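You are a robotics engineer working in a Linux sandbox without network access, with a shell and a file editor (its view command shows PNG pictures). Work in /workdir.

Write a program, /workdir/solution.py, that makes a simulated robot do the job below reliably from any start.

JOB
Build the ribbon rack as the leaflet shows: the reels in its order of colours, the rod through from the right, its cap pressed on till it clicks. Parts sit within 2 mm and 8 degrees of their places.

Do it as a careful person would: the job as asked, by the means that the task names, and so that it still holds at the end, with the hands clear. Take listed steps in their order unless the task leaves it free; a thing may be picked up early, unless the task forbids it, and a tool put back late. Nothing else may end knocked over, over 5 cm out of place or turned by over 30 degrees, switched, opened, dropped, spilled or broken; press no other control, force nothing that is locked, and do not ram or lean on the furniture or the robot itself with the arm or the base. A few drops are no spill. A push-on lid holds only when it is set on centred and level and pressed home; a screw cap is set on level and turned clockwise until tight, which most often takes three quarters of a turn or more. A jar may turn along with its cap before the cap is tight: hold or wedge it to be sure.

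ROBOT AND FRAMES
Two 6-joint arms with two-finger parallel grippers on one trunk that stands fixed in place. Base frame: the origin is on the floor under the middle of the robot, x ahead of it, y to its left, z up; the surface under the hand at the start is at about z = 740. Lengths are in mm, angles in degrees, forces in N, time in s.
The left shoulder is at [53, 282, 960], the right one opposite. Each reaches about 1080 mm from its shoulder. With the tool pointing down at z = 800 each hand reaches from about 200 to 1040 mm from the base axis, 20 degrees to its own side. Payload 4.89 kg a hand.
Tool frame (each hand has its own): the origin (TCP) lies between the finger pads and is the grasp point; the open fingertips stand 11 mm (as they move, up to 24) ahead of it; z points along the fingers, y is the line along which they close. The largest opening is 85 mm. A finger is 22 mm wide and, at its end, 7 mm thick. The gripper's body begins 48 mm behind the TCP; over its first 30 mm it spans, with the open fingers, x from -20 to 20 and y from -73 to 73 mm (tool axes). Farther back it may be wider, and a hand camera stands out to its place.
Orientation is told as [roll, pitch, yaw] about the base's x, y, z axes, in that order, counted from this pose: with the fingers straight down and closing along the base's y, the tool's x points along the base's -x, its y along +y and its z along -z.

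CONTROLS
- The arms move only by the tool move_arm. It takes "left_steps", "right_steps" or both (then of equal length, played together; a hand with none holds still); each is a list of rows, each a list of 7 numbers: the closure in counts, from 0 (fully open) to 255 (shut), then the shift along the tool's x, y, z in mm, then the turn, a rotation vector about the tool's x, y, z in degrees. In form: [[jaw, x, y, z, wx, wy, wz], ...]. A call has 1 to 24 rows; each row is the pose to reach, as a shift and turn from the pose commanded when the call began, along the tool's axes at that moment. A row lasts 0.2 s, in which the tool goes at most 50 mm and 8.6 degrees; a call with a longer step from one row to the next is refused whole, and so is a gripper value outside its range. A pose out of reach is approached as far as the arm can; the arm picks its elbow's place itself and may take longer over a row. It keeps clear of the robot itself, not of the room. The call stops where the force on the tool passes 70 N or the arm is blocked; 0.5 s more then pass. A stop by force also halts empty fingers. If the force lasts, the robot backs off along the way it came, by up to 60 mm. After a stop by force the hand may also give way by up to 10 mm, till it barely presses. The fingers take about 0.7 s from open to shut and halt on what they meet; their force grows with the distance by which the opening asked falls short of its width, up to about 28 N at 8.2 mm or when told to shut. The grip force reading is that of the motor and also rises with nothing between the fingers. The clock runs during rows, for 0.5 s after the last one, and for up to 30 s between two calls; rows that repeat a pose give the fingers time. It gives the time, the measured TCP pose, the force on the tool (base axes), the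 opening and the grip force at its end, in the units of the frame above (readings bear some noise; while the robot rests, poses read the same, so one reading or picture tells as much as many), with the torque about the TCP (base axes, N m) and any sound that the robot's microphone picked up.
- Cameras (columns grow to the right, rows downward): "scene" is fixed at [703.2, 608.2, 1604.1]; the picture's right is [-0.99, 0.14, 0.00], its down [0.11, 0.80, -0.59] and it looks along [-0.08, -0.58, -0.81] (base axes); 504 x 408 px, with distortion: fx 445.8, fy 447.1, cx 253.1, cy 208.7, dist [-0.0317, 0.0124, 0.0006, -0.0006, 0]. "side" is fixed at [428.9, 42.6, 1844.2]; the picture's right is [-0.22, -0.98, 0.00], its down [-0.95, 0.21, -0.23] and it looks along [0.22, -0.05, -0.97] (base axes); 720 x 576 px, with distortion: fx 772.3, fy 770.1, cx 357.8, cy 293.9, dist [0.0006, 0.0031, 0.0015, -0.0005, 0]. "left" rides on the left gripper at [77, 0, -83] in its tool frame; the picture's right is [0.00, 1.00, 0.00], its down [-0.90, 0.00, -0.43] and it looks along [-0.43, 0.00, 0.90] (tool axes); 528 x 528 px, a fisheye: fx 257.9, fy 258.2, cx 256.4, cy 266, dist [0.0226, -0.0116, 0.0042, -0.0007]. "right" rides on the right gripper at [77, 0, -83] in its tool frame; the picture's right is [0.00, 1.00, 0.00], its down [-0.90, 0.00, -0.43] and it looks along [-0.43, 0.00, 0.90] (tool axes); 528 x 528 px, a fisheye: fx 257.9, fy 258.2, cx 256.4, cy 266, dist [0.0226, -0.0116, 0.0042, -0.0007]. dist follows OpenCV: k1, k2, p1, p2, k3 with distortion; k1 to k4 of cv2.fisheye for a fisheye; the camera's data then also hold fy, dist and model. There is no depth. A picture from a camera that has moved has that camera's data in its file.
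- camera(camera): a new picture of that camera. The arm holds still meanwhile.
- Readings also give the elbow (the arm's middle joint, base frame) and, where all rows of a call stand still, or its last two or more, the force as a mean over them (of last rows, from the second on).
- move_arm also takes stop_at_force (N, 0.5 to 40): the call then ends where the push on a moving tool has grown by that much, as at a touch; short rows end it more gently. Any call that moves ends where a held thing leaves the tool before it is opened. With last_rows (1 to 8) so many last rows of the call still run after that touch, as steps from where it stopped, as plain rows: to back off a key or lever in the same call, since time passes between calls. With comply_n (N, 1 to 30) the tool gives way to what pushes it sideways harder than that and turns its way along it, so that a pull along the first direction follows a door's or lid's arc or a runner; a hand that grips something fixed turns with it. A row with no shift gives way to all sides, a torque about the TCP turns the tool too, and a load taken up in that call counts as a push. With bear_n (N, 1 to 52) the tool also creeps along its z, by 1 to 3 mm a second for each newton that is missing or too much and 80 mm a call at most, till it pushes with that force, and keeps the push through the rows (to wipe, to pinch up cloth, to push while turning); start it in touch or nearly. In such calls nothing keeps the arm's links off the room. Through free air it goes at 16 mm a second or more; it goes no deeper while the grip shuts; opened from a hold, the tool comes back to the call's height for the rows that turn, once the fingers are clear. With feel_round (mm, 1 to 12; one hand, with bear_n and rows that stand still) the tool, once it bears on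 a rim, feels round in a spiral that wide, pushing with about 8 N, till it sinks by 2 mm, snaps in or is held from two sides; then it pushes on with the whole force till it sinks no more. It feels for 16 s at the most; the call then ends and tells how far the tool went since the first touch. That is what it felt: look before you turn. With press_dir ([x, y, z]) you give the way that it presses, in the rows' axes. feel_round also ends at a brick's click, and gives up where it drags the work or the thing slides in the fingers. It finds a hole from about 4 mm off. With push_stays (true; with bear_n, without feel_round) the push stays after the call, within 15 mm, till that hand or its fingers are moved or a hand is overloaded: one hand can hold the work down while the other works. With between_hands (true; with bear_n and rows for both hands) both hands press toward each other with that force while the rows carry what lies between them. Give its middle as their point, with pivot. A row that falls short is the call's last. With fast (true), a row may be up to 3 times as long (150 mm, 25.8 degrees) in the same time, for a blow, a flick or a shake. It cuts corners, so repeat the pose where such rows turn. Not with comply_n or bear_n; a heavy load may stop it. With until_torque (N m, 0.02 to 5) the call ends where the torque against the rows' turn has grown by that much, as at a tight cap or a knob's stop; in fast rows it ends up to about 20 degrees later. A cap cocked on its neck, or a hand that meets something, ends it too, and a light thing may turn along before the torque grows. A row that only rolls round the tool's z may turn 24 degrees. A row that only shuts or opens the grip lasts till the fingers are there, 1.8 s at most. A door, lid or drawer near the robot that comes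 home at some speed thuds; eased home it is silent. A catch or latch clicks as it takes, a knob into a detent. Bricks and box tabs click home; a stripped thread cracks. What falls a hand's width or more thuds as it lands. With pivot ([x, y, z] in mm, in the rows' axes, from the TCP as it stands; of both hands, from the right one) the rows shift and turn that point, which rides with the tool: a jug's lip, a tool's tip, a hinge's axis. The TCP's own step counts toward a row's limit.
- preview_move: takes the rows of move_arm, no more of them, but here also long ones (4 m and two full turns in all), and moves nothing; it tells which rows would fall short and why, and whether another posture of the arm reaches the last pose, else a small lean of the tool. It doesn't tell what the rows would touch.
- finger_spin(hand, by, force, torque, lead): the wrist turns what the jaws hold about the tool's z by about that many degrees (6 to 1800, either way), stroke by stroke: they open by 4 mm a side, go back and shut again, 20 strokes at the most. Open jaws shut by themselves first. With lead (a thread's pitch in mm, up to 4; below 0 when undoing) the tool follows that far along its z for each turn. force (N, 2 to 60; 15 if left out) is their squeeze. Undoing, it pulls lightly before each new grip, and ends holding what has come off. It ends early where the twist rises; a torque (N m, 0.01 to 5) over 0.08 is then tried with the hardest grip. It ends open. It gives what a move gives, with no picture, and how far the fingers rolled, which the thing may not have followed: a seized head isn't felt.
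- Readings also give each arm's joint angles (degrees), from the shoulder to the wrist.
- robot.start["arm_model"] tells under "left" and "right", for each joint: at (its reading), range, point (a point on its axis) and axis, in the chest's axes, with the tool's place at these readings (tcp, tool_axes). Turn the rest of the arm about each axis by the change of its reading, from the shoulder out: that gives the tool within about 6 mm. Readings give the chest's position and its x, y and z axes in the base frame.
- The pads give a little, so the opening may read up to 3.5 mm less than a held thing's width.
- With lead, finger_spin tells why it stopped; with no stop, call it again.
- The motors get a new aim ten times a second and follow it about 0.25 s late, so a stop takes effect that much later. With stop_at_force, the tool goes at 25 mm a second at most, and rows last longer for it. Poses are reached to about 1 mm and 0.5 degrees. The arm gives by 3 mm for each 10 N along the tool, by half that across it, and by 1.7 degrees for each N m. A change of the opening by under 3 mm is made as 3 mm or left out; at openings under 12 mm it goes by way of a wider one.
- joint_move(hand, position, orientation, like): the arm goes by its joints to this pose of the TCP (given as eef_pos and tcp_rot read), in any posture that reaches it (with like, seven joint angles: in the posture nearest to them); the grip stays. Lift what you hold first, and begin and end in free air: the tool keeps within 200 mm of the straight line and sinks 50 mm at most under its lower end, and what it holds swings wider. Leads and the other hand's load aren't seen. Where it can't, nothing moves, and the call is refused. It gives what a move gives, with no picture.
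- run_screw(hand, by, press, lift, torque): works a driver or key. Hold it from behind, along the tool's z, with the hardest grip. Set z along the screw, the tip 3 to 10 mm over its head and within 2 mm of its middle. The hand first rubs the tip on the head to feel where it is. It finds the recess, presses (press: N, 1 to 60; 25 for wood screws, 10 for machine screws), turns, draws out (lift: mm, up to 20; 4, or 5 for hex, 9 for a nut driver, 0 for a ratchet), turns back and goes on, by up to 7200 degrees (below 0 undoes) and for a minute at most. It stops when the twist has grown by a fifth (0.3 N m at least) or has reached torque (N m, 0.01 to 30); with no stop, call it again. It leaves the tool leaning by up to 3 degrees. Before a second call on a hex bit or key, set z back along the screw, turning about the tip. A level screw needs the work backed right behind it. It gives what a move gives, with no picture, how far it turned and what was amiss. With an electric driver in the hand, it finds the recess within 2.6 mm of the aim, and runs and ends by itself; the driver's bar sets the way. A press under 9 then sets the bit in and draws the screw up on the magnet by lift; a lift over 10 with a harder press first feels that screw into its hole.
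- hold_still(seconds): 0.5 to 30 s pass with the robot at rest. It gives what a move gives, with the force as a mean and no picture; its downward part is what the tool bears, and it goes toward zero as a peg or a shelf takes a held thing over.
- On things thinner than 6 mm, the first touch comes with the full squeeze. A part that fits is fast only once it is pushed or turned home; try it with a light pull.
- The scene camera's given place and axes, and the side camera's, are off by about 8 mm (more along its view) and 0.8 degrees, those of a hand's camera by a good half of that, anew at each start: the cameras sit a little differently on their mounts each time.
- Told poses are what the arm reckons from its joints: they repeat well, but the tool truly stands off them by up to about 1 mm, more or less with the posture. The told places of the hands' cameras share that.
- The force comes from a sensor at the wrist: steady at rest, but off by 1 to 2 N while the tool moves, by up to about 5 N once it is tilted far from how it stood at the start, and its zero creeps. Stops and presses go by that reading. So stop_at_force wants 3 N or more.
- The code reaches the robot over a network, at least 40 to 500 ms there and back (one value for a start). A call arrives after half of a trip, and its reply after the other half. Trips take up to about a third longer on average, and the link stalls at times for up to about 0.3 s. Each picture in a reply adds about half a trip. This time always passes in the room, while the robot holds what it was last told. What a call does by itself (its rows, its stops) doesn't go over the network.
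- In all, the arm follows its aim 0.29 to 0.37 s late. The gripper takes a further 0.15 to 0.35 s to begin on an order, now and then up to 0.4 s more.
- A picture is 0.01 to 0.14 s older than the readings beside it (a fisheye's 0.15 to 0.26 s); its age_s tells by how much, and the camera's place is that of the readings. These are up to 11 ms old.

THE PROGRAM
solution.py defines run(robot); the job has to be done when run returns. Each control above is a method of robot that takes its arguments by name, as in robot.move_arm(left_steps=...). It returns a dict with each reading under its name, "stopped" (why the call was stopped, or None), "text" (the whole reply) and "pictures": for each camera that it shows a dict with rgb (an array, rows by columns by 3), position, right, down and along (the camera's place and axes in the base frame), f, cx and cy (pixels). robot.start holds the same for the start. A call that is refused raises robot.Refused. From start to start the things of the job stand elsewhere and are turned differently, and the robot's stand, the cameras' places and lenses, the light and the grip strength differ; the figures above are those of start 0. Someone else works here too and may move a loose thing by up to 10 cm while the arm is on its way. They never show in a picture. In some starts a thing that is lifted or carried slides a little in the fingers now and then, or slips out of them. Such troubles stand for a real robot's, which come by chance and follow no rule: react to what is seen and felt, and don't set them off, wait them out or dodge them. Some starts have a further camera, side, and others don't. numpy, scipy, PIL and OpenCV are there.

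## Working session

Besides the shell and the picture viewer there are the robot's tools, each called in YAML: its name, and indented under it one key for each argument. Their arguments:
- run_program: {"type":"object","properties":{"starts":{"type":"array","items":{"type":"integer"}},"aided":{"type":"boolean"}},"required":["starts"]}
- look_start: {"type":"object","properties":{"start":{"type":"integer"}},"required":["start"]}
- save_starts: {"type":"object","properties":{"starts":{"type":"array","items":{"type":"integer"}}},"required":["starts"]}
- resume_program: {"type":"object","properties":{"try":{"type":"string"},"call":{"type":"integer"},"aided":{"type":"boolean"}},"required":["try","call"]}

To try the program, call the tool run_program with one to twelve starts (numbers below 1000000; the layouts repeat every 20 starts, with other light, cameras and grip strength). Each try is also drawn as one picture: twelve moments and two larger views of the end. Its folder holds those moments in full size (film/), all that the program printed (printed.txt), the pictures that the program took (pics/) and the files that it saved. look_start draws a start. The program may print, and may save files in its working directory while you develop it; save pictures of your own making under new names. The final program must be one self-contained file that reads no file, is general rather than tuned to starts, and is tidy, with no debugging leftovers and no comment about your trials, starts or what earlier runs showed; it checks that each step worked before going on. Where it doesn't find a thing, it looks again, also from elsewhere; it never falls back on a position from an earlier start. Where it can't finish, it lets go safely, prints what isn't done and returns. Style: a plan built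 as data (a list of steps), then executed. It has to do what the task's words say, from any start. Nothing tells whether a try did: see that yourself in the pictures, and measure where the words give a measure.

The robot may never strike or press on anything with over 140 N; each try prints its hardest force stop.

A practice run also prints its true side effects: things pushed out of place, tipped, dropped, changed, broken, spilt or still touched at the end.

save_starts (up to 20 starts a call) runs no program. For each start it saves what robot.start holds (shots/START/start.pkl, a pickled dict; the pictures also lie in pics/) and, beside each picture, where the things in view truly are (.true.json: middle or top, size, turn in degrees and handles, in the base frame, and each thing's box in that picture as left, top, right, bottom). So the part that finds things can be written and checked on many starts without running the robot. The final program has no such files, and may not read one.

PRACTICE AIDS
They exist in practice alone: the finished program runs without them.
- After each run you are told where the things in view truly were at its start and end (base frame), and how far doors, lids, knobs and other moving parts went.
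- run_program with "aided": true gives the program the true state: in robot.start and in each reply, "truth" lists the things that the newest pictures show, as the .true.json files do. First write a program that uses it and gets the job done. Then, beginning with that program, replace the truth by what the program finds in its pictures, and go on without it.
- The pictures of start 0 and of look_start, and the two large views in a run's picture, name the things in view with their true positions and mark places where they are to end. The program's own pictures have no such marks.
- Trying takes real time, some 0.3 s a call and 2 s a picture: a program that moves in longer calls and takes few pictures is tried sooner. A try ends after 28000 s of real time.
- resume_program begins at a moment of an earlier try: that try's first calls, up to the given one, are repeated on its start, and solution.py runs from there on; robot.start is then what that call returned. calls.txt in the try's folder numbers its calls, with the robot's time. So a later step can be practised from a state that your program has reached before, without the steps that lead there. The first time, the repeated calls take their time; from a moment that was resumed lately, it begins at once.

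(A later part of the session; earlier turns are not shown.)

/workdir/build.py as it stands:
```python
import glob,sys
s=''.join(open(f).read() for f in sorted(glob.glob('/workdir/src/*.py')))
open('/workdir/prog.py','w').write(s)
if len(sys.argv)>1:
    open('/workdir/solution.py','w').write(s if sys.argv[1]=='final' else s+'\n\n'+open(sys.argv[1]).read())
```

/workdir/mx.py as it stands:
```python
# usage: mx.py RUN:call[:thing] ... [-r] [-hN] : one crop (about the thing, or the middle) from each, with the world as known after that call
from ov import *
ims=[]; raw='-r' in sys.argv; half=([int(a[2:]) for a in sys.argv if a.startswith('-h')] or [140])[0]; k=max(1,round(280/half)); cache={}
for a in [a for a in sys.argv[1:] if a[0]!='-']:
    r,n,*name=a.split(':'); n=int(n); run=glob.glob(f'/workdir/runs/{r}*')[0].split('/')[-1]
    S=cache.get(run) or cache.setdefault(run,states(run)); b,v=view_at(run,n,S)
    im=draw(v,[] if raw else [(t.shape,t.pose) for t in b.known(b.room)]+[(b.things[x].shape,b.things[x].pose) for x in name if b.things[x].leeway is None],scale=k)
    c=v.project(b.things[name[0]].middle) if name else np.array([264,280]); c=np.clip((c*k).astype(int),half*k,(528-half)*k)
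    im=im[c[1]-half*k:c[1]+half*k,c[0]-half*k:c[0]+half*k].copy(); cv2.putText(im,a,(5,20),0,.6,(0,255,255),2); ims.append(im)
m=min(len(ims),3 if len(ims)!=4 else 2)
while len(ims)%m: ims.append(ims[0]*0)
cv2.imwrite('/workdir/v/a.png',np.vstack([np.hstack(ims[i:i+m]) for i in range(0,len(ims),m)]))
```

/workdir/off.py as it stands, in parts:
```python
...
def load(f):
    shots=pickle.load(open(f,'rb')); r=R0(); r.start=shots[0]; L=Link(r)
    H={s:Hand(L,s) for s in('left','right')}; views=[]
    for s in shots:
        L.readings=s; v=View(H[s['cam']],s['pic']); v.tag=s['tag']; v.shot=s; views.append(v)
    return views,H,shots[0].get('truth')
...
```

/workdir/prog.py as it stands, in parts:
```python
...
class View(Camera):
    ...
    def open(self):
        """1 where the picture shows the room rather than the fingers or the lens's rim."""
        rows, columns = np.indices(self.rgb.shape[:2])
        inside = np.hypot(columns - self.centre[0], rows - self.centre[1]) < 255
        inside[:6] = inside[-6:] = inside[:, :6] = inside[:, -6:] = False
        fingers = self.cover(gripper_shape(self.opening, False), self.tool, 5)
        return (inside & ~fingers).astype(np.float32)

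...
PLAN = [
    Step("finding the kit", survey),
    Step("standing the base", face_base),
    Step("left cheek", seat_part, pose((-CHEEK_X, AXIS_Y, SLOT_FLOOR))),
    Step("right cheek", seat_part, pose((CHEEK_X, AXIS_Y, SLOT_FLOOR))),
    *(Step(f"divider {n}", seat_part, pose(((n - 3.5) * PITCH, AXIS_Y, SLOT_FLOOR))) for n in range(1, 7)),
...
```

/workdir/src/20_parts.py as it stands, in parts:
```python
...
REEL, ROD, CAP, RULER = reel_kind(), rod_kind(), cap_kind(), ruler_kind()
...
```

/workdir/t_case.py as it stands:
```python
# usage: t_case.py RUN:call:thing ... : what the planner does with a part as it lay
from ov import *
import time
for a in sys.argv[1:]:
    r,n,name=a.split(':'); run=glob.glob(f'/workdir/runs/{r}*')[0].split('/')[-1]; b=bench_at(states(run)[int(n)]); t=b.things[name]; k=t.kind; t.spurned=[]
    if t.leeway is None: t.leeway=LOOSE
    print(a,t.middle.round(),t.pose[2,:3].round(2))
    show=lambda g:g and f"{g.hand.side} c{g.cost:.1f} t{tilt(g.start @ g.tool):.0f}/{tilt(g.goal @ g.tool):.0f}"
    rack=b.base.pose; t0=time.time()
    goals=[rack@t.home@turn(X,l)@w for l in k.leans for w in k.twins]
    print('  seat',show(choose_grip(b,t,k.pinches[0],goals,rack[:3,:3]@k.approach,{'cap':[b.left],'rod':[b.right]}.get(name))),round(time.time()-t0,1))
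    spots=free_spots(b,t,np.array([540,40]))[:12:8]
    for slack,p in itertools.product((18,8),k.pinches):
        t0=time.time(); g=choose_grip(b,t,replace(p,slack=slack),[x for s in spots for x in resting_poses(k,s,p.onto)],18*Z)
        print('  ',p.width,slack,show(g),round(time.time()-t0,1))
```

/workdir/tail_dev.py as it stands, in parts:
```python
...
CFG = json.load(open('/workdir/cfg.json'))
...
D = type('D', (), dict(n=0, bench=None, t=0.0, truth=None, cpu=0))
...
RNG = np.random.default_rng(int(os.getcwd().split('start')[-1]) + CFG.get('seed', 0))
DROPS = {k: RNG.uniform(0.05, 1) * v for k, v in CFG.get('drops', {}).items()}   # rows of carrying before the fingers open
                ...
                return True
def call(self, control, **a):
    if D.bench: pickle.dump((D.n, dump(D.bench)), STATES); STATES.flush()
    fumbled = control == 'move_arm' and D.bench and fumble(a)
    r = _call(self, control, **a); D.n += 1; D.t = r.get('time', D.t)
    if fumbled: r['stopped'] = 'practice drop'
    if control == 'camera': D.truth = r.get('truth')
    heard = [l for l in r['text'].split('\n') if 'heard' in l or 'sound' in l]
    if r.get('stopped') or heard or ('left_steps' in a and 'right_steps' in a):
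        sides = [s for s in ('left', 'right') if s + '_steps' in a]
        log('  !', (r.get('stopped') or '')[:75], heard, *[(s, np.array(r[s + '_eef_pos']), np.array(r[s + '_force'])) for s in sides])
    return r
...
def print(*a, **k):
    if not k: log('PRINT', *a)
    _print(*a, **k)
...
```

View /workdir/v/b.png

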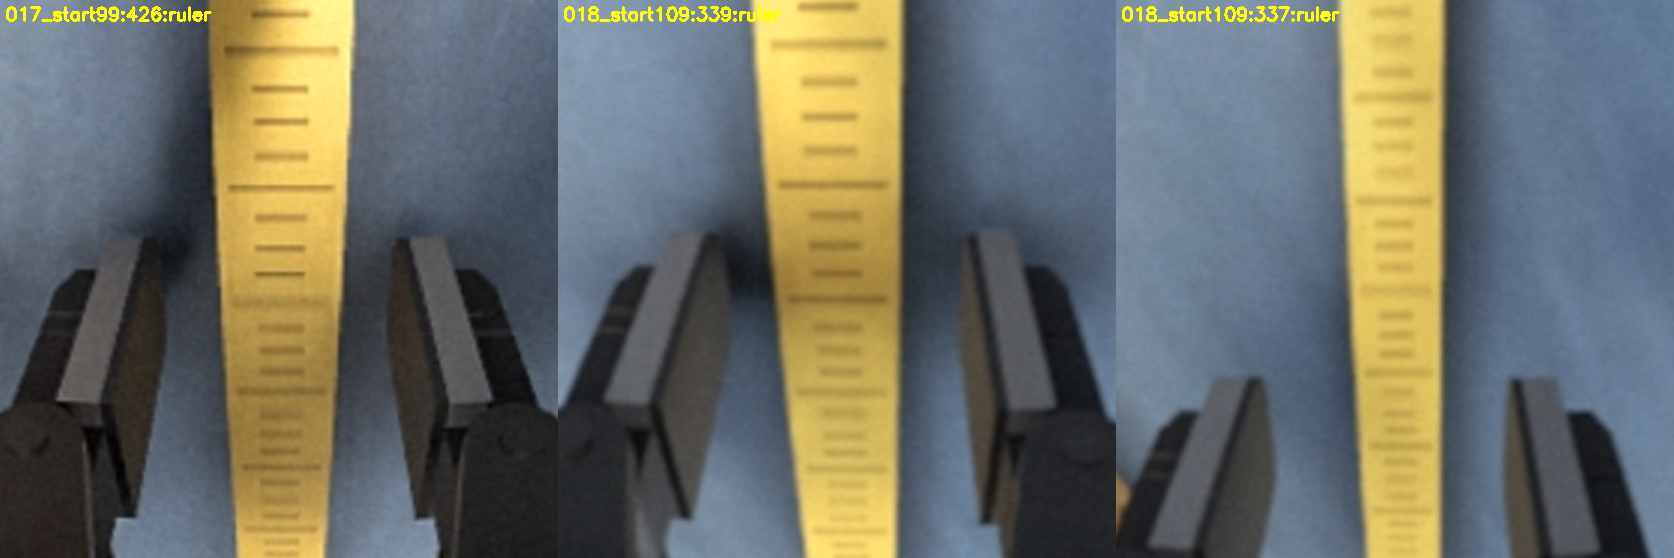

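```bash
cd /workdir && export OMP_NUM_THREADS=1 OPENBLAS_NUM_THREADS=1 && cat > t_z.py <<'E'
s=open('/workdir/tail_dev.py').read()
i=s.index("DROPS = "); j=s.index("def call(self")
s=s[:i]+'''DROPS = {}   # rows of carrying before the fingers open
for word, (count, rows) in CFG.get('drops', {}).items():
    names = [p.title for p in PLAN if p.seat is not None and word in p.title]
    for name in RNG.permutation(names)[:count]: DROPS[str(name)] = RNG.uniform(0.05, 1) * rows
def fumble(a):
    for h in D.bench.hands:
        rows = a.get(h.side + '_steps')
        if rows and h.load and h.load.name in DROPS and ('stop_at_force' not in a or h.load.kind is ROD):
            name = h.load.name; i = max(1, int(DROPS[name]) + 1); DROPS[name] -= len(rows)
            if i < min(len(rows), 13):
                del DROPS[name]; jaw = int(max(0, 255 * (1 - (h.pinch.width + 16) / 85)))
                on = (rows[i:i + 3] + [rows[:i + 3][-1]] * 5)[:5]
                a[h.side + '_steps'] = rows[:i] + [[jaw, *r[1:]] for r in on] + [[255, *on[-1][1:]]] * 5
                a.pop('stop_at_force', None)
                return True
'''+s[j:]
open('/workdir/tail_dev.py','w').write(s)
E
python3 t_z.py && python3 build.py tail_dev.py && echo '{"drops":{"cheek":[1,18],"divider":[2,18],"reel":[2,26],"rod":[1,22],"cap":[1,45],"ruler":[1,18]}}' > cfg.json; cat t_grip.py | head -30; mkdir -p /tmp/x_start5 && cd /tmp/x_start5 && python3 -c "
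import sys; sys.path.insert(0,'/workdir'); import solution; print(solution.DROPS)"
```

```text
from off import *
import prog
def world(n):
    r=R0(); r.start=pickle.load(open(f'shots/{n%20}/start.pkl','rb')); b=Bench(r)
    b.table,W=pickle.load(open(f'v/world{n}.pkl','rb'))
    for k,(p,l) in W.items(): b.things[k].pose,b.things[k].leeway=p,l
    return b
def desc(g): return f"{g.hand.side[0]} c{g.cost:.1f} t{tilt(g.start@g.tool):.0f}/{tilt(g.goal@g.tool):.0f} s{g.short:.0f}"
if __name__=='__main__':
  for n in map(int,sys.argv[1:]):
    b=world(n); out=[f'{n}']; t0=time.time()
    last={}
    def take(bench,thing,goals,way,hands=None):
        t=time.time(); g=choose_grip(bench,thing,goals,way,hands); out.append(f"{thing.name[:3]}:{desc(g) if g else None}"+(f"({time.time()-t:.0f}s)" if time.time()-t>2 else '')); last['t']=thing; return g
    def set_down(bench,hand,goal): bench.note(last['t'],goal); out.append(f'-> {goal[:2,3].round()} {heading(goal):.0f}')
    prog.take=take; prog.set_down=set_down
    try:
        face_base(b)
        for st in [p for p in PLAN if p.seat is not None]:
            th=b.things[st.title]; th.home=st.seat; g=fetch(b,th,{'rod':[b.right],'cap':[b.left]}.get(th.name)); th.seat=st.seat; b.note(b.base,b.base.pose)
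    except Setback as e: out.append(str(e))
    print(' | '.join(out),round(time.time()-t0),flush=True)
{'right cheek': 14.715787504494044, 'divider 6': 7.8848918126819765, 'divider 4': 1.6742058157318125, 'pink reel': 7.092401981244651, 'yellow reel': 12.043204539961007, 'rod': 21.460491439118435, 'cap': 40.62571774664046, 'ruler': 15.33635074310947}
```

```bash
cd /workdir && export OMP_NUM_THREADS=1 OPENBLAS_NUM_THREADS=1 && sed -i 's/def take(bench,thing,goals/def take(bench,thing,pinch,goals/; s/choose_grip(bench,thing,goals/choose_grip(bench,thing,pinch,goals/' t_grip.py && (python3 t_grip.py 43 52 53 | cut -c1-700 & python3 t_grip.py 51 54 58 | cut -c1-700; wait)
```

```text
51 | bas:r c0.4 t0/0 s0 | -> [640. -60.] -78 | lef:l c0.9 t0/0 s0 | rig:l c2.2 t4/4 s0 | div:l c1.2 t0/0 s0 | div:l c1.2 t4/4 s0 | div:l c1.4 t4/4 s0 | div:l c1.7 t4/4 s0 | div:l c2.0 t4/4 s0 | div:l c2.1 t4/4 s0 | red:r c5.8 t49/41 s0(3s) | ora:r c5.4 t49/41 s0(2s) | yel:r c5.5 t49/41 s0(2s) | gre:r c6.0 t52/38 s0(3s) | blu:r c5.4 t49/41 s0 | pur:r c5.7 t49/41 s0(4s) | pin:r c5.8 t45/45 s0(2s) | rod:r c1.4 t0/0 s88 | cap:l c7.0 t49/41 s0 | rul:l c2.9 t0/5 s5(4s) 32
54 | bas:r c0.5 t0/0 s0 | -> [685. -45.] -90 | lef:l c0.9 t0/0 s0 | rig:l c2.1 t4/4 s0 | div:l c1.2 t4/4 s0 | div:l c1.2 t4/4 s0 | div:l c1.3 t4/4 s0 | div:l c1.6 t4/4 s0 | div:l c1.8 t4/4 s0 | div:l c2.0 t4/4 s0 | red:r c5.8 t49/41 s0(2s) | ora:r c5.5 t49/41 s0(3s) | yel:r c5.5 t49/41 s0 | gre:r c6.5 t64/26 s0(3s) | blu:r c5.4 t49/41 s0(2s) | pur:r c5.6 t49/41 s0(3s) | pin:r c5.7 t49/41 s0(2s) | rod:r c1.7 t0/0 s88 | cap:l c8.1 t49/41 s0 | rul:r c2.4 t0/5 s5(4s) 30
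58 | lef:l c0.9 t0/0 s0 | rig:l c1.9 t4/4 s0 | div:l c1.2 t4/4 s0 | div:l c1.2 t0/0 s0 | div:l c1.2 t4/4 s0 | div:l c1.4 t4/4 s0 | div:l c1.6 t4/4 s0 | div:l c1.9 t4/4 s0 | red:r c5.9 t49/41 s0(2s) | ora:r c5.6 t49/41 s0(3s) | yel:r c5.6 t49/41 s0(2s) | gre:r c6.1 t53/38 s0(3s) | blu:r c5.4 t49/41 s0(2s) | pur:r c5.7 t49/41 s0(3s) | pin:r c5.8 t49/41 s0(2s) | rod:r c1.5 t0/0 s88 | cap:l c6.6 t49/41 s0 | rul:l c2.7 t0/5 s5(4s) 31
43 | bas:r c0.5 t0/0 s0 | -> [565.  15.] -90 | lef:l c0.8 t0/0 s0 | rig:l c1.4 t0/0 s0 | div:l c1.1 t0/0 s0 | div:l c1.1 t4/4 s0 | div:l c1.1 t0/0 s0 | div:l c1.1 t0/0 s0 | div:l c1.3 t0/0 s0 | div:l c1.5 t4/4 s0 | red:r c6.2 t49/41 s0(2s) | ora:r c5.9 t49/41 s0(3s) | yel:r c5.6 t49/41 s0(2s) | gre:r c6.4 t64/26 s0(3s) | blu:r c5.4 t49/41 s0(2s) | pur:r c5.5 t49/41 s0(3s) | pin:r c5.7 t49/41 s0(3s) | rod:r c1.6 t0/0 s88 | cap:l c6.7 t49/41 s0 | rul:l c2.4 t0/5 s5(4s) 29
52 | bas:r c1.1 t0/0 s0 | -> [745.   0.] -102 | lef:l c1.0 t0/0 s0 | rig:l c1.9 t4/4 s0 | div:l c1.3 t4/4 s0 | div:l c1.5 t4/4 s0 | div:l c1.4 t4/4 s0 | div:l c1.4 t4/4 s0 | div:l c1.6 t4/4 s0 | div:l c1.9 t4/4 s0 | red:r c6.1 t49/41 s0(3s) | ora:r c6.0 t49/41 s0(3s) | yel:r c5.5 t49/41 s0 | gre:r c6.2 t53/38 s0(3s) | blu:r c5.4 t49/41 s0 | pur:r c6.5 t52/38 s0(3s) | pin:r c5.6 t45/45 s0(2s) | rod:r c2.4 t4/4 s88 | cap:l c6.5 t49/41 s0 | rul:l c2.5 t0/5 s5(4s) 31
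53 | bas:l c0.3 t0/0 s0 | -> [670.  30.] -78 | lef:l c1.1 t0/0 s0 | rig:l c1.6 t4/4 s0 | div:l c1.3 t0/0 s0 | div:l c1.3 t0/0 s0 | div:l c1.4 t0/0 s0 | div:l c1.4 t4/4 s0 | div:l c1.5 t4/4 s0 | div:l c1.7 t4/4 s0 | red:r c6.4 t49/41 s0(3s) | ora:r c6.0 t49/41 s0(3s) | yel:r c5.9 t49/41 s0(2s) | gre:r c6.1 t52/38 s0(4s) | blu:r c5.4 t49/41 s0 | pur:r c5.8 t49/41 s0(3s) | pin:r c5.8 t45/45 s0(3s) | rod:r c1.7 t0/0 s88 | cap:l c6.6 t49/41 s0 | rul:r c2.8 t0/5 s5(4s) 33
```

run_program:
  starts: [112,113,114,115,116,117,118,119]
  aided: true

```text
start 112: the program ran to its end; ended at 1234 s after 490 calls; force stops 0; side effects: none; picture: runs/019_start112/film.png
truly, at the start (base frame, mm): rack base middle [769.0, -13.0, 758.0], turned 79.0 degrees; end cheek middle [836.0, 351.0, 784.0], turned -71.0 degrees; divider middle [736.0, 365.0, 778.0], turned -71.0 degrees; divider middle [751.0, 321.0, 778.0], turned -71.0 degrees; divider middle [781.0, 234.0, 778.0], turned -71.0 degrees; divider middle [821.0, 394.0, 778.0], turned -71.0 degrees; divider middle [851.0, 307.0, 778.0], turned -71.0 degrees; divider middle [867.0, 264.0, 778.0], turned -71.0 degrees; end cheek middle [766.0, 278.0, 784.0], turned -71.0 degrees; ribbon reel middle [716.0, -308.0, 751.0], turned -105.0 degrees; ribbon reel middle [893.0, -175.0, 751.0], turned 177.0 degrees; ribbon reel middle [675.0, -429.0, 751.0], turned 26.0 degrees; ribbon reel middle [806.0, -201.0, 751.0], turned 71.0 degrees; ribbon reel middle [767.0, -389.0, 751.0], turned -174.0 degrees; ribbon reel middle [911.0, -315.0, 751.0], turned 75.0 degrees; ribbon reel middle [535.0, -220.0, 751.0], turned 139.0 degrees
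truly, at the end (base frame, mm): rack base middle [745.0, 0.0, 758.0], turned -102.0 degrees; end cheek middle [735.0, -113.0, 787.0], turned -102.0 degrees; divider middle [748.0, -50.0, 781.0], turned -102.0 degrees; divider middle [755.0, -18.0, 781.0], turned -102.0 degrees; divider middle [774.0, 75.0, 781.0], turned -102.0 degrees; divider middle [742.0, -81.0, 781.0], turned -102.0 degrees; divider middle [761.0, 13.0, 781.0], turned -102.0 degrees; divider middle [768.0, 44.0, 781.0], turned -102.0 degrees; end cheek middle [781.0, 107.0, 787.0], turned -102.0 degrees; ribbon reel middle [777.0, 92.0, 790.0], turned 168.0 degrees; ribbon reel middle [771.0, 59.0, 790.0], turned -12.0 degrees; ribbon reel middle [764.0, 28.0, 790.0], turned -12.0 degrees; ribbon reel middle [758.0, -4.0, 790.0], turned -12.0 degrees; ribbon reel middle [752.0, -33.0, 789.0], turned 168.0 degrees; ribbon reel middle [745.0, -64.0, 789.0], turned 168.0 degrees; ribbon reel middle [739.0, -96.0, 790.0], turned 168.0 degrees
right cheek: the right cheek has left the left hand
divider 3: the divider 3 has left the left hand
divider 6: the divider 6 has left the left hand
divider 6: the divider 6 has left the left hand
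red reel: the red reel has left the right hand
blue reel: the blue reel has left the right hand
rod: the rod has left the right hand
ruler: the ruler has left the left hand
ruler: no hand can get at the ruler
ruler: no hand can get at the ruler
ruler: no hand can get at the ruler
ruler: no hand can get at the ruler
ruler: no hand can get at the ruler
ruler: no hand can get at the ruler
ruler: no hand can get at the ruler
not done: ruler, centring rod and reels

start 113: the program ran to its end; ended at 1417 s after 632 calls; force stops 0; side effects: none; picture: runs/019_start113/film.png
truly, at the start (base frame, mm): rack base middle [597.0, 65.0, 758.0], turned -33.0 degrees; end cheek middle [744.0, 334.0, 784.0], turned -113.0 degrees; divider middle [679.0, 412.0, 778.0], turned -113.0 degrees; divider middle [661.0, 369.0, 778.0], turned -113.0 degrees; divider middle [625.0, 285.0, 778.0], turned -113.0 degrees; divider middle [762.0, 377.0, 778.0], turned -113.0 degrees; divider middle [726.0, 292.0, 778.0], turned -113.0 degrees; divider middle [708.0, 250.0, 778.0], turned -113.0 degrees; end cheek middle [643.0, 327.0, 784.0], turned -113.0 degrees; ribbon reel middle [672.0, -304.0, 751.0], turned 104.0 degrees; ribbon reel middle [760.0, -179.0, 751.0], turned 101.0 degrees; ribbon reel middle [551.0, -473.0, 751.0], turned 68.0 degrees; ribbon reel middle [588.0, -104.0, 751.0], turned 62.0 degrees; ribbon reel middle [646.0, -416.0, 751.0], turned 130.0 degrees; ribbon reel middle [683.0, -195.0, 751.0], turned 90.0 degrees; ribbon reel middle [577.0, -297.0, 751.0], turned -100.0 degrees
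truly, at the end (base frame, mm): rack base middle [686.0, 1.0, 758.0], turned -78.0 degrees; end cheek middle [721.0, -107.0, 787.0], turned -79.0 degrees; divider middle [715.0, -75.0, 781.0], turned -78.0 degrees; divider middle [702.0, -12.0, 781.0], turned -78.0 degrees; divider middle [690.0, 50.0, 781.0], turned -78.0 degrees; divider middle [708.0, -44.0, 781.0], turned -78.0 degrees; divider middle [696.0, 19.0, 781.0], turned -78.0 degrees; divider middle [683.0, 81.0, 781.0], turned -78.0 degrees; end cheek middle [676.0, 114.0, 787.0], turned -79.0 degrees; ribbon reel middle [680.0, 97.0, 790.0], turned 12.0 degrees; ribbon reel middle [686.0, 65.0, 790.0], turned 12.0 degrees; ribbon reel middle [692.0, 34.0, 790.0], turned -168.0 degrees; ribbon reel middle [698.0, 6.0, 789.0], turned 12.0 degrees; ribbon reel middle [704.0, -25.0, 789.0], turned -168.0 degrees; ribbon reel middle [711.0, -57.0, 789.0], turned -168.0 degrees; ribbon reel middle [718.0, -90.0, 789.0], turned 12.0 degrees
right cheek: the right cheek has left the left hand
divider 4: the divider 4 has left the left hand
divider 4: the divider 4 has left the left hand
blue reel: the blue reel has left the right hand
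purple reel: the purple reel has left the right hand
rod: the rod has left the right hand
cap: the cap has left the left hand
cap: the cap does not show in the fingers
cap: the cap does not show in the fingers
cap: the cap does not show in the fingers
cap: the cap does not show in the fingers
cap: the cap does not show in the fingers
cap: the cap does not show in the fingers
cap: the cap does not show in the fingers
not done: cap, ruler, centring rod and reels

start 114: the program ran to its end; ended at 1588 s after 595 calls; force stops 0; side effects: none; picture: runs/019_start114/film.png
truly, at the start (base frame, mm): rack base middle [614.0, -79.0, 758.0], turned 179.0 degrees; end cheek middle [662.0, 245.0, 784.0], turned -63.0 degrees; divider middle [561.0, 245.0, 778.0], turned -63.0 degrees; divider middle [581.0, 204.0, 778.0], turned -63.0 degrees; divider middle [622.0, 122.0, 778.0], turned -63.0 degrees; divider middle [641.0, 286.0, 778.0], turned -63.0 degrees; divider middle [682.0, 204.0, 778.0], turned -63.0 degrees; divider middle [703.0, 162.0, 778.0], turned -63.0 degrees; end cheek middle [602.0, 163.0, 784.0], turned -63.0 degrees; ribbon reel middle [712.0, -441.0, 751.0], turned 158.0 degrees; ribbon reel middle [818.0, -279.0, 751.0], turned -157.0 degrees; ribbon reel middle [593.0, -592.0, 751.0], turned 78.0 degrees; ribbon reel middle [650.0, -216.0, 751.0], turned 145.0 degrees; ribbon reel middle [824.0, -580.0, 751.0], turned 143.0 degrees; ribbon reel middle [852.0, -370.0, 751.0], turned -63.0 degrees; ribbon reel middle [476.0, -316.0, 751.0], turned -9.0 degrees
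truly, at the end (base frame, mm): rack base middle [685.0, -46.0, 758.0], turned -90.0 degrees; end cheek middle [699.0, -159.0, 787.0], turned -90.0 degrees; divider middle [699.0, -93.0, 781.0], turned -90.0 degrees; divider middle [698.0, -61.0, 781.0], turned -90.0 degrees; divider middle [697.0, 33.0, 781.0], turned -90.0 degrees; divider middle [699.0, -125.0, 781.0], turned -90.0 degrees; divider middle [698.0, -30.0, 781.0], turned -90.0 degrees; divider middle [698.0, 2.0, 781.0], turned -89.0 degrees; end cheek middle [697.0, 67.0, 787.0], turned -90.0 degrees; ribbon reel middle [697.0, 49.0, 790.0], turned -180.0 degrees; ribbon reel middle [697.0, 17.0, 789.0], turned 0.0 degrees; ribbon reel middle [698.0, -13.0, 789.0], turned 0.0 degrees; ribbon reel middle [698.0, -45.0, 790.0], turned 0.0 degrees; ribbon reel middle [698.0, -78.0, 790.0], turned -180.0 degrees; ribbon reel middle [699.0, -109.0, 789.0], turned 0.0 degrees; ribbon reel middle [699.0, -140.0, 790.0], turned 0.0 degrees
right cheek: the right cheek has left the left hand
divider 2: the divider 2 has left the left hand
divider 3: the divider 3 has left the left hand
orange reel: the orange reel has left the right hand
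blue reel: the blue reel has left the right hand
rod: the rod has left the right hand
cap: the cap has left the left hand
cap: the cap does not show in the fingers
cap: the cap does not show in the fingers
cap: the cap does not show in the fingers
cap: the cap does not show in the fingers
cap: the cap could not be gripped
cap: the cap does not show in the fingers
cap: the cap does not show in the fingers
not done: cap, ruler, centring rod and reels

start 115: the program ran to its end; ended at 1349 s after 551 calls; force stops 0; side effects: none; picture: runs/019_start115/film.png
truly, at the start (base frame, mm): rack base middle [619.0, -107.0, 758.0], turned -107.0 degrees; end cheek middle [795.0, 245.0, 784.0], turned -91.0 degrees; divider middle [706.0, 293.0, 778.0], turned -91.0 degrees; divider middle [705.0, 247.0, 778.0], turned -91.0 degrees; divider middle [704.0, 155.0, 778.0], turned -91.0 degrees; divider middle [796.0, 291.0, 778.0], turned -91.0 degrees; divider middle [795.0, 199.0, 778.0], turned -91.0 degrees; divider middle [794.0, 153.0, 778.0], turned -91.0 degrees; end cheek middle [705.0, 201.0, 784.0], turned -91.0 degrees; ribbon reel middle [662.0, -402.0, 751.0], turned 4.0 degrees; ribbon reel middle [818.0, -305.0, 751.0], turned 89.0 degrees; ribbon reel middle [564.0, -536.0, 751.0], turned 36.0 degrees; ribbon reel middle [833.0, -211.0, 751.0], turned -158.0 degrees; ribbon reel middle [830.0, -554.0, 751.0], turned 173.0 degrees; ribbon reel middle [781.0, -433.0, 751.0], turned -124.0 degrees; ribbon reel middle [529.0, -385.0, 751.0], turned -52.0 degrees
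truly, at the end (base frame, mm): rack base middle [619.0, -107.0, 758.0], turned -107.0 degrees; end cheek middle [599.0, -219.0, 787.0], turned 73.0 degrees; divider middle [608.0, -187.0, 781.0], turned -107.0 degrees; divider middle [627.0, -126.0, 781.0], turned -107.0 degrees; divider middle [645.0, -65.0, 781.0], turned -107.0 degrees; divider middle [618.0, -156.0, 781.0], turned -107.0 degrees; divider middle [636.0, -96.0, 781.0], turned -107.0 degrees; divider middle [654.0, -35.0, 781.0], turned -107.0 degrees; end cheek middle [664.0, -3.0, 787.0], turned -107.0 degrees; ribbon reel middle [659.0, -20.0, 789.0], turned -17.0 degrees; ribbon reel middle [649.0, -50.0, 789.0], turned 163.0 degrees; ribbon reel middle [641.0, -80.0, 789.0], turned -17.0 degrees; ribbon reel middle [631.0, -110.0, 790.0], turned -17.0 degrees; ribbon reel middle [622.0, -140.0, 789.0], turned 163.0 degrees; ribbon reel middle [613.0, -172.0, 789.0], turned -17.0 degrees; ribbon reel middle [604.0, -202.0, 789.0], turned -17.0 degrees
right cheek: the right cheek has left the left hand
divider 3: the divider 3 has left the left hand
divider 6: the divider 6 has left the left hand
orange reel: the orange reel has left the right hand
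purple reel: the purple reel has left the right hand
rod: the rod has left the right hand
cap: the cap has left the left hand
ruler: the ruler has left the left hand
the rack is built

start 116: the program ran to its end; ended at 694 s after 282 calls; force stops 0; side effects: none; picture: runs/019_start116/film.png
truly, at the start (base frame, mm): rack base middle [716.0, 22.0, 758.0], turned -91.0 degrees; end cheek middle [628.0, 320.0, 784.0], turned -65.0 degrees; divider middle [527.0, 324.0, 778.0], turned -65.0 degrees; divider middle [546.0, 282.0, 778.0], turned -65.0 degrees; divider middle [585.0, 199.0, 778.0], turned -65.0 degrees; divider middle [609.0, 362.0, 778.0], turned -65.0 degrees; divider middle [647.0, 278.0, 778.0], turned -65.0 degrees; divider middle [667.0, 237.0, 778.0], turned -65.0 degrees; end cheek middle [566.0, 240.0, 784.0], turned -65.0 degrees; ribbon reel middle [800.0, -356.0, 751.0], turned 28.0 degrees; ribbon reel middle [792.0, -205.0, 751.0], turned -11.0 degrees; ribbon reel middle [563.0, -418.0, 751.0], turned -164.0 degrees; ribbon reel middle [678.0, -254.0, 751.0], turned 82.0 degrees; ribbon reel middle [758.0, -468.0, 751.0], turned 107.0 degrees; ribbon reel middle [961.0, -281.0, 751.0], turned -89.0 degrees; ribbon reel middle [551.0, -160.0, 751.0], turned -174.0 degrees
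truly, at the end (base frame, mm): rack base middle [715.0, 23.0, 758.0], turned -91.0 degrees; end cheek middle [727.0, -90.0, 787.0], turned -90.0 degrees; divider middle [714.0, -24.0, 782.0], turned -91.0 degrees; divider middle [728.0, 7.0, 781.0], turned -91.0 degrees; divider middle [729.0, 102.0, 781.0], turned -91.0 degrees; divider middle [609.0, 362.0, 778.0], turned -65.0 degrees; divider middle [728.0, 39.0, 781.0], turned -90.0 degrees; divider middle [728.0, 71.0, 781.0], turned -91.0 degrees; end cheek middle [729.0, 136.0, 787.0], turned -90.0 degrees; ribbon reel middle [800.0, -356.0, 751.0], turned 28.0 degrees; ribbon reel middle [792.0, -205.0, 751.0], turned -11.0 degrees; ribbon reel middle [563.0, -418.0, 751.0], turned -164.0 degrees; ribbon reel middle [678.0, -254.0, 751.0], turned 82.0 degrees; ribbon reel middle [758.0, -468.0, 751.0], turned 107.0 degrees; ribbon reel middle [961.0, -281.0, 751.0], turned -89.0 degrees; ribbon reel middle [551.0, -160.0, 751.0], turned -174.0 degrees
divider 1: the divider 1 has left the left hand
divider 1: the divider 1 has left the right hand
divider 5: the divider 5 has left the left hand
divider 5: the divider 5 does not sit in its place
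divider 5: the divider 5 is not where it was
divider 5: the divider 5 is not where it was
divider 5: the divider 5 could not be gripped
divider 5: the divider 5 could not be gripped
divider 5: the divider 5 could not be gripped
divider 5: the divider 5 is not where it was
not done: divider 5, divider 6, red reel, orange reel, yellow reel, green reel, blue reel, purple reel, pink reel, the check before the rod, rod, cap, ruler, centring rod and reels

start 117: the program ran to its end; ended at 1454 s after 536 calls; force stops 0; side effects: none; picture: runs/019_start117/film.png
truly, at the start (base frame, mm): rack base middle [691.0, -139.0, 758.0], turned -89.0 degrees; end cheek middle [816.0, 130.0, 784.0], turned -91.0 degrees; divider middle [727.0, 177.0, 778.0], turned -91.0 degrees; divider middle [726.0, 131.0, 778.0], turned -91.0 degrees; divider middle [725.0, 39.0, 778.0], turned -91.0 degrees; divider middle [817.0, 176.0, 778.0], turned -91.0 degrees; divider middle [816.0, 84.0, 778.0], turned -91.0 degrees; divider middle [815.0, 38.0, 778.0], turned -91.0 degrees; end cheek middle [726.0, 85.0, 784.0], turned -91.0 degrees; ribbon reel middle [708.0, -456.0, 751.0], turned 111.0 degrees; ribbon reel middle [795.0, -317.0, 751.0], turned 98.0 degrees; ribbon reel middle [620.0, -576.0, 751.0], turned 107.0 degrees; ribbon reel middle [635.0, -346.0, 751.0], turned -1.0 degrees; ribbon reel middle [725.0, -568.0, 751.0], turned 58.0 degrees; ribbon reel middle [832.0, -460.0, 751.0], turned 51.0 degrees; ribbon reel middle [592.0, -456.0, 751.0], turned -3.0 degrees
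truly, at the end (base frame, mm): rack base middle [691.0, -137.0, 758.0], turned -89.0 degrees; end cheek middle [706.0, -250.0, 787.0], turned -89.0 degrees; divider middle [705.0, -216.0, 781.0], turned -89.0 degrees; divider middle [704.0, -153.0, 781.0], turned -89.0 degrees; divider middle [703.0, -89.0, 781.0], turned -89.0 degrees; divider middle [705.0, -185.0, 781.0], turned -89.0 degrees; divider middle [703.0, -121.0, 781.0], turned -89.0 degrees; divider middle [702.0, -58.0, 781.0], turned 91.0 degrees; end cheek middle [702.0, -24.0, 787.0], turned 91.0 degrees; ribbon reel middle [702.0, -41.0, 789.0], turned 1.0 degrees; ribbon reel middle [702.0, -74.0, 789.0], turned 1.0 degrees; ribbon reel middle [703.0, -105.0, 790.0], turned 1.0 degrees; ribbon reel middle [704.0, -138.0, 789.0], turned 1.0 degrees; ribbon reel middle [704.0, -169.0, 789.0], turned 1.0 degrees; ribbon reel middle [705.0, -200.0, 790.0], turned -179.0 degrees; ribbon reel middle [706.0, -233.0, 789.0], turned 1.0 degrees
left cheek: the left cheek has left the left hand
divider 1: the divider 1 has left the left hand
divider 4: the divider 4 has left the right hand
red reel: the red reel has left the right hand
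blue reel: the blue reel has left the right hand
rod: the rod has left the right hand
ruler: the ruler has left the right hand
the rack is built

start 118: the program ran to its end; ended at 356 s after 128 calls; force stops 0; side effects: none; picture: runs/019_start118/film.png
truly, at the start (base frame, mm): rack base middle [655.0, -22.0, 758.0], turned -81.0 degrees; end cheek middle [744.0, 278.0, 784.0], turned -91.0 degrees; divider middle [654.0, 326.0, 778.0], turned -91.0 degrees; divider middle [654.0, 280.0, 778.0], turned -91.0 degrees; divider middle [652.0, 188.0, 778.0], turned -91.0 degrees; divider middle [744.0, 324.0, 778.0], turned -91.0 degrees; divider middle [743.0, 232.0, 778.0], turned -91.0 degrees; divider middle [742.0, 186.0, 778.0], turned -91.0 degrees; end cheek middle [653.0, 234.0, 784.0], turned -91.0 degrees; ribbon reel middle [609.0, -368.0, 751.0], turned 85.0 degrees; ribbon reel middle [776.0, -220.0, 751.0], turned 94.0 degrees; ribbon reel middle [486.0, -462.0, 751.0], turned -89.0 degrees; ribbon reel middle [592.0, -209.0, 751.0], turned -144.0 degrees; ribbon reel middle [713.0, -448.0, 751.0], turned -103.0 degrees; ribbon reel middle [850.0, -366.0, 751.0], turned 75.0 degrees; ribbon reel middle [434.0, -305.0, 751.0], turned 45.0 degrees
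truly, at the end (base frame, mm): rack base middle [655.0, -22.0, 758.0], turned -81.0 degrees; end cheek middle [685.0, -131.0, 787.0], turned -81.0 degrees; divider middle [654.0, 326.0, 778.0], turned -91.0 degrees; divider middle [654.0, 280.0, 778.0], turned -91.0 degrees; divider middle [798.0, 130.0, 742.0], turned -97.0 degrees; divider middle [744.0, 324.0, 778.0], turned -91.0 degrees; divider middle [743.0, 232.0, 778.0], turned -91.0 degrees; divider middle [656.0, 59.0, 781.0], turned -81.0 degrees; end cheek middle [651.0, 92.0, 787.0], turned -81.0 degrees; ribbon reel middle [609.0, -368.0, 751.0], turned 85.0 degrees; ribbon reel middle [776.0, -220.0, 751.0], turned 94.0 degrees; ribbon reel middle [486.0, -462.0, 751.0], turned -89.0 degrees; ribbon reel middle [592.0, -209.0, 751.0], turned -144.0 degrees; ribbon reel middle [713.0, -448.0, 751.0], turned -103.0 degrees; ribbon reel middle [850.0, -366.0, 751.0], turned 75.0 degrees; ribbon reel middle [434.0, -305.0, 751.0], turned 45.0 degrees
right cheek: the right cheek has left the left hand
divider 2: the divider 2 has left the left hand
divider 2: the divider 2 has left the left hand
divider 2: no hand can get at the divider 2
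divider 2: no hand can get at the divider 2
divider 2: no hand can get at the divider 2
divider 2: no hand can get at the divider 2
divider 2: no hand can get at the divider 2
divider 2: no hand can get at the divider 2
not done: divider 2, divider 3, divider 4, divider 5, divider 6, red reel, orange reel, yellow reel, green reel, blue reel, purple reel, pink reel, the check before the rod, rod, cap, ruler, centring rod and reels

start 119: the program ran to its end; ended at 1241 s after 462 calls; force stops 0; side effects: none; picture: runs/019_start119/film.png
truly, at the start (base frame, mm): rack base middle [688.0, -55.0, 758.0], turned -89.0 degrees; end cheek middle [752.0, 238.0, 784.0], turned -119.0 degrees; divider middle [696.0, 322.0, 778.0], turned -119.0 degrees; divider middle [673.0, 282.0, 778.0], turned -119.0 degrees; divider middle [628.0, 201.0, 778.0], turned -119.0 degrees; divider middle [774.0, 278.0, 778.0], turned -119.0 degrees; divider middle [729.0, 198.0, 778.0], turned -119.0 degrees; divider middle [707.0, 157.0, 778.0], turned -119.0 degrees; end cheek middle [651.0, 241.0, 784.0], turned -119.0 degrees; ribbon reel middle [774.0, -435.0, 751.0], turned 119.0 degrees; ribbon reel middle [815.0, -310.0, 751.0], turned -113.0 degrees; ribbon reel middle [569.0, -552.0, 751.0], turned -129.0 degrees; ribbon reel middle [694.0, -278.0, 751.0], turned 150.0 degrees; ribbon reel middle [756.0, -610.0, 751.0], turned -135.0 degrees; ribbon reel middle [855.0, -427.0, 751.0], turned -90.0 degrees; ribbon reel middle [523.0, -379.0, 751.0], turned -80.0 degrees
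truly, at the end (base frame, mm): rack base middle [688.0, -55.0, 758.0], turned -89.0 degrees; end cheek middle [699.0, 58.0, 787.0], turned -89.0 degrees; divider middle [703.0, -134.0, 781.0], turned -89.0 degrees; divider middle [702.0, -103.0, 781.0], turned -89.0 degrees; divider middle [701.0, -39.0, 781.0], turned -89.0 degrees; divider middle [702.0, -71.0, 781.0], turned -89.0 degrees; divider middle [700.0, -8.0, 781.0], turned 91.0 degrees; divider middle [699.0, 24.0, 781.0], turned -89.0 degrees; end cheek middle [704.0, -168.0, 787.0], turned -89.0 degrees; ribbon reel middle [699.0, 40.0, 790.0], turned 1.0 degrees; ribbon reel middle [700.0, 9.0, 790.0], turned -179.0 degrees; ribbon reel middle [700.0, -23.0, 790.0], turned 1.0 degrees; ribbon reel middle [701.0, -56.0, 790.0], turned 1.0 degrees; ribbon reel middle [702.0, -86.0, 790.0], turned -179.0 degrees; ribbon reel middle [702.0, -119.0, 790.0], turned 1.0 degrees; ribbon reel middle [703.0, -150.0, 790.0], turned 1.0 degrees
right cheek: the right cheek has left the left hand
divider 2: the divider 2 has left the left hand
divider 6: the divider 6 has left the left hand
yellow reel: the yellow reel has left the right hand
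blue reel: the blue reel has left the right hand
rod: the rod has left the right hand
cap: the cap has left the left hand
ruler: the ruler has left the right hand
the rack is built
```

```bash
cd /workdir && wc -l src/*.py && ls runs | tail -30
```

```text
   29 src/00_head.py
  209 src/10_geometry.py
  272 src/20_parts.py
  441 src/30_vision.py
  161 src/40_arm.py
  252 src/50_bench.py
  127 src/60_grips.py
  203 src/70_handling.py
  327 src/80_steps.py
   77 src/90_plan.py
 2098 total
015_start96
015_start97
015_start98
015_start99
016_start103
016_start90
016_start91
016_start93
016_start94
016_start95
016_start97
016_start98
016_start99
017_start99
018_start104
018_start105
018_start106
018_start107
018_start108
018_start109
018_start110
018_start111
019_start112
019_start113
019_start114
019_start115
019_start116
019_start117
019_start118
019_start119
```

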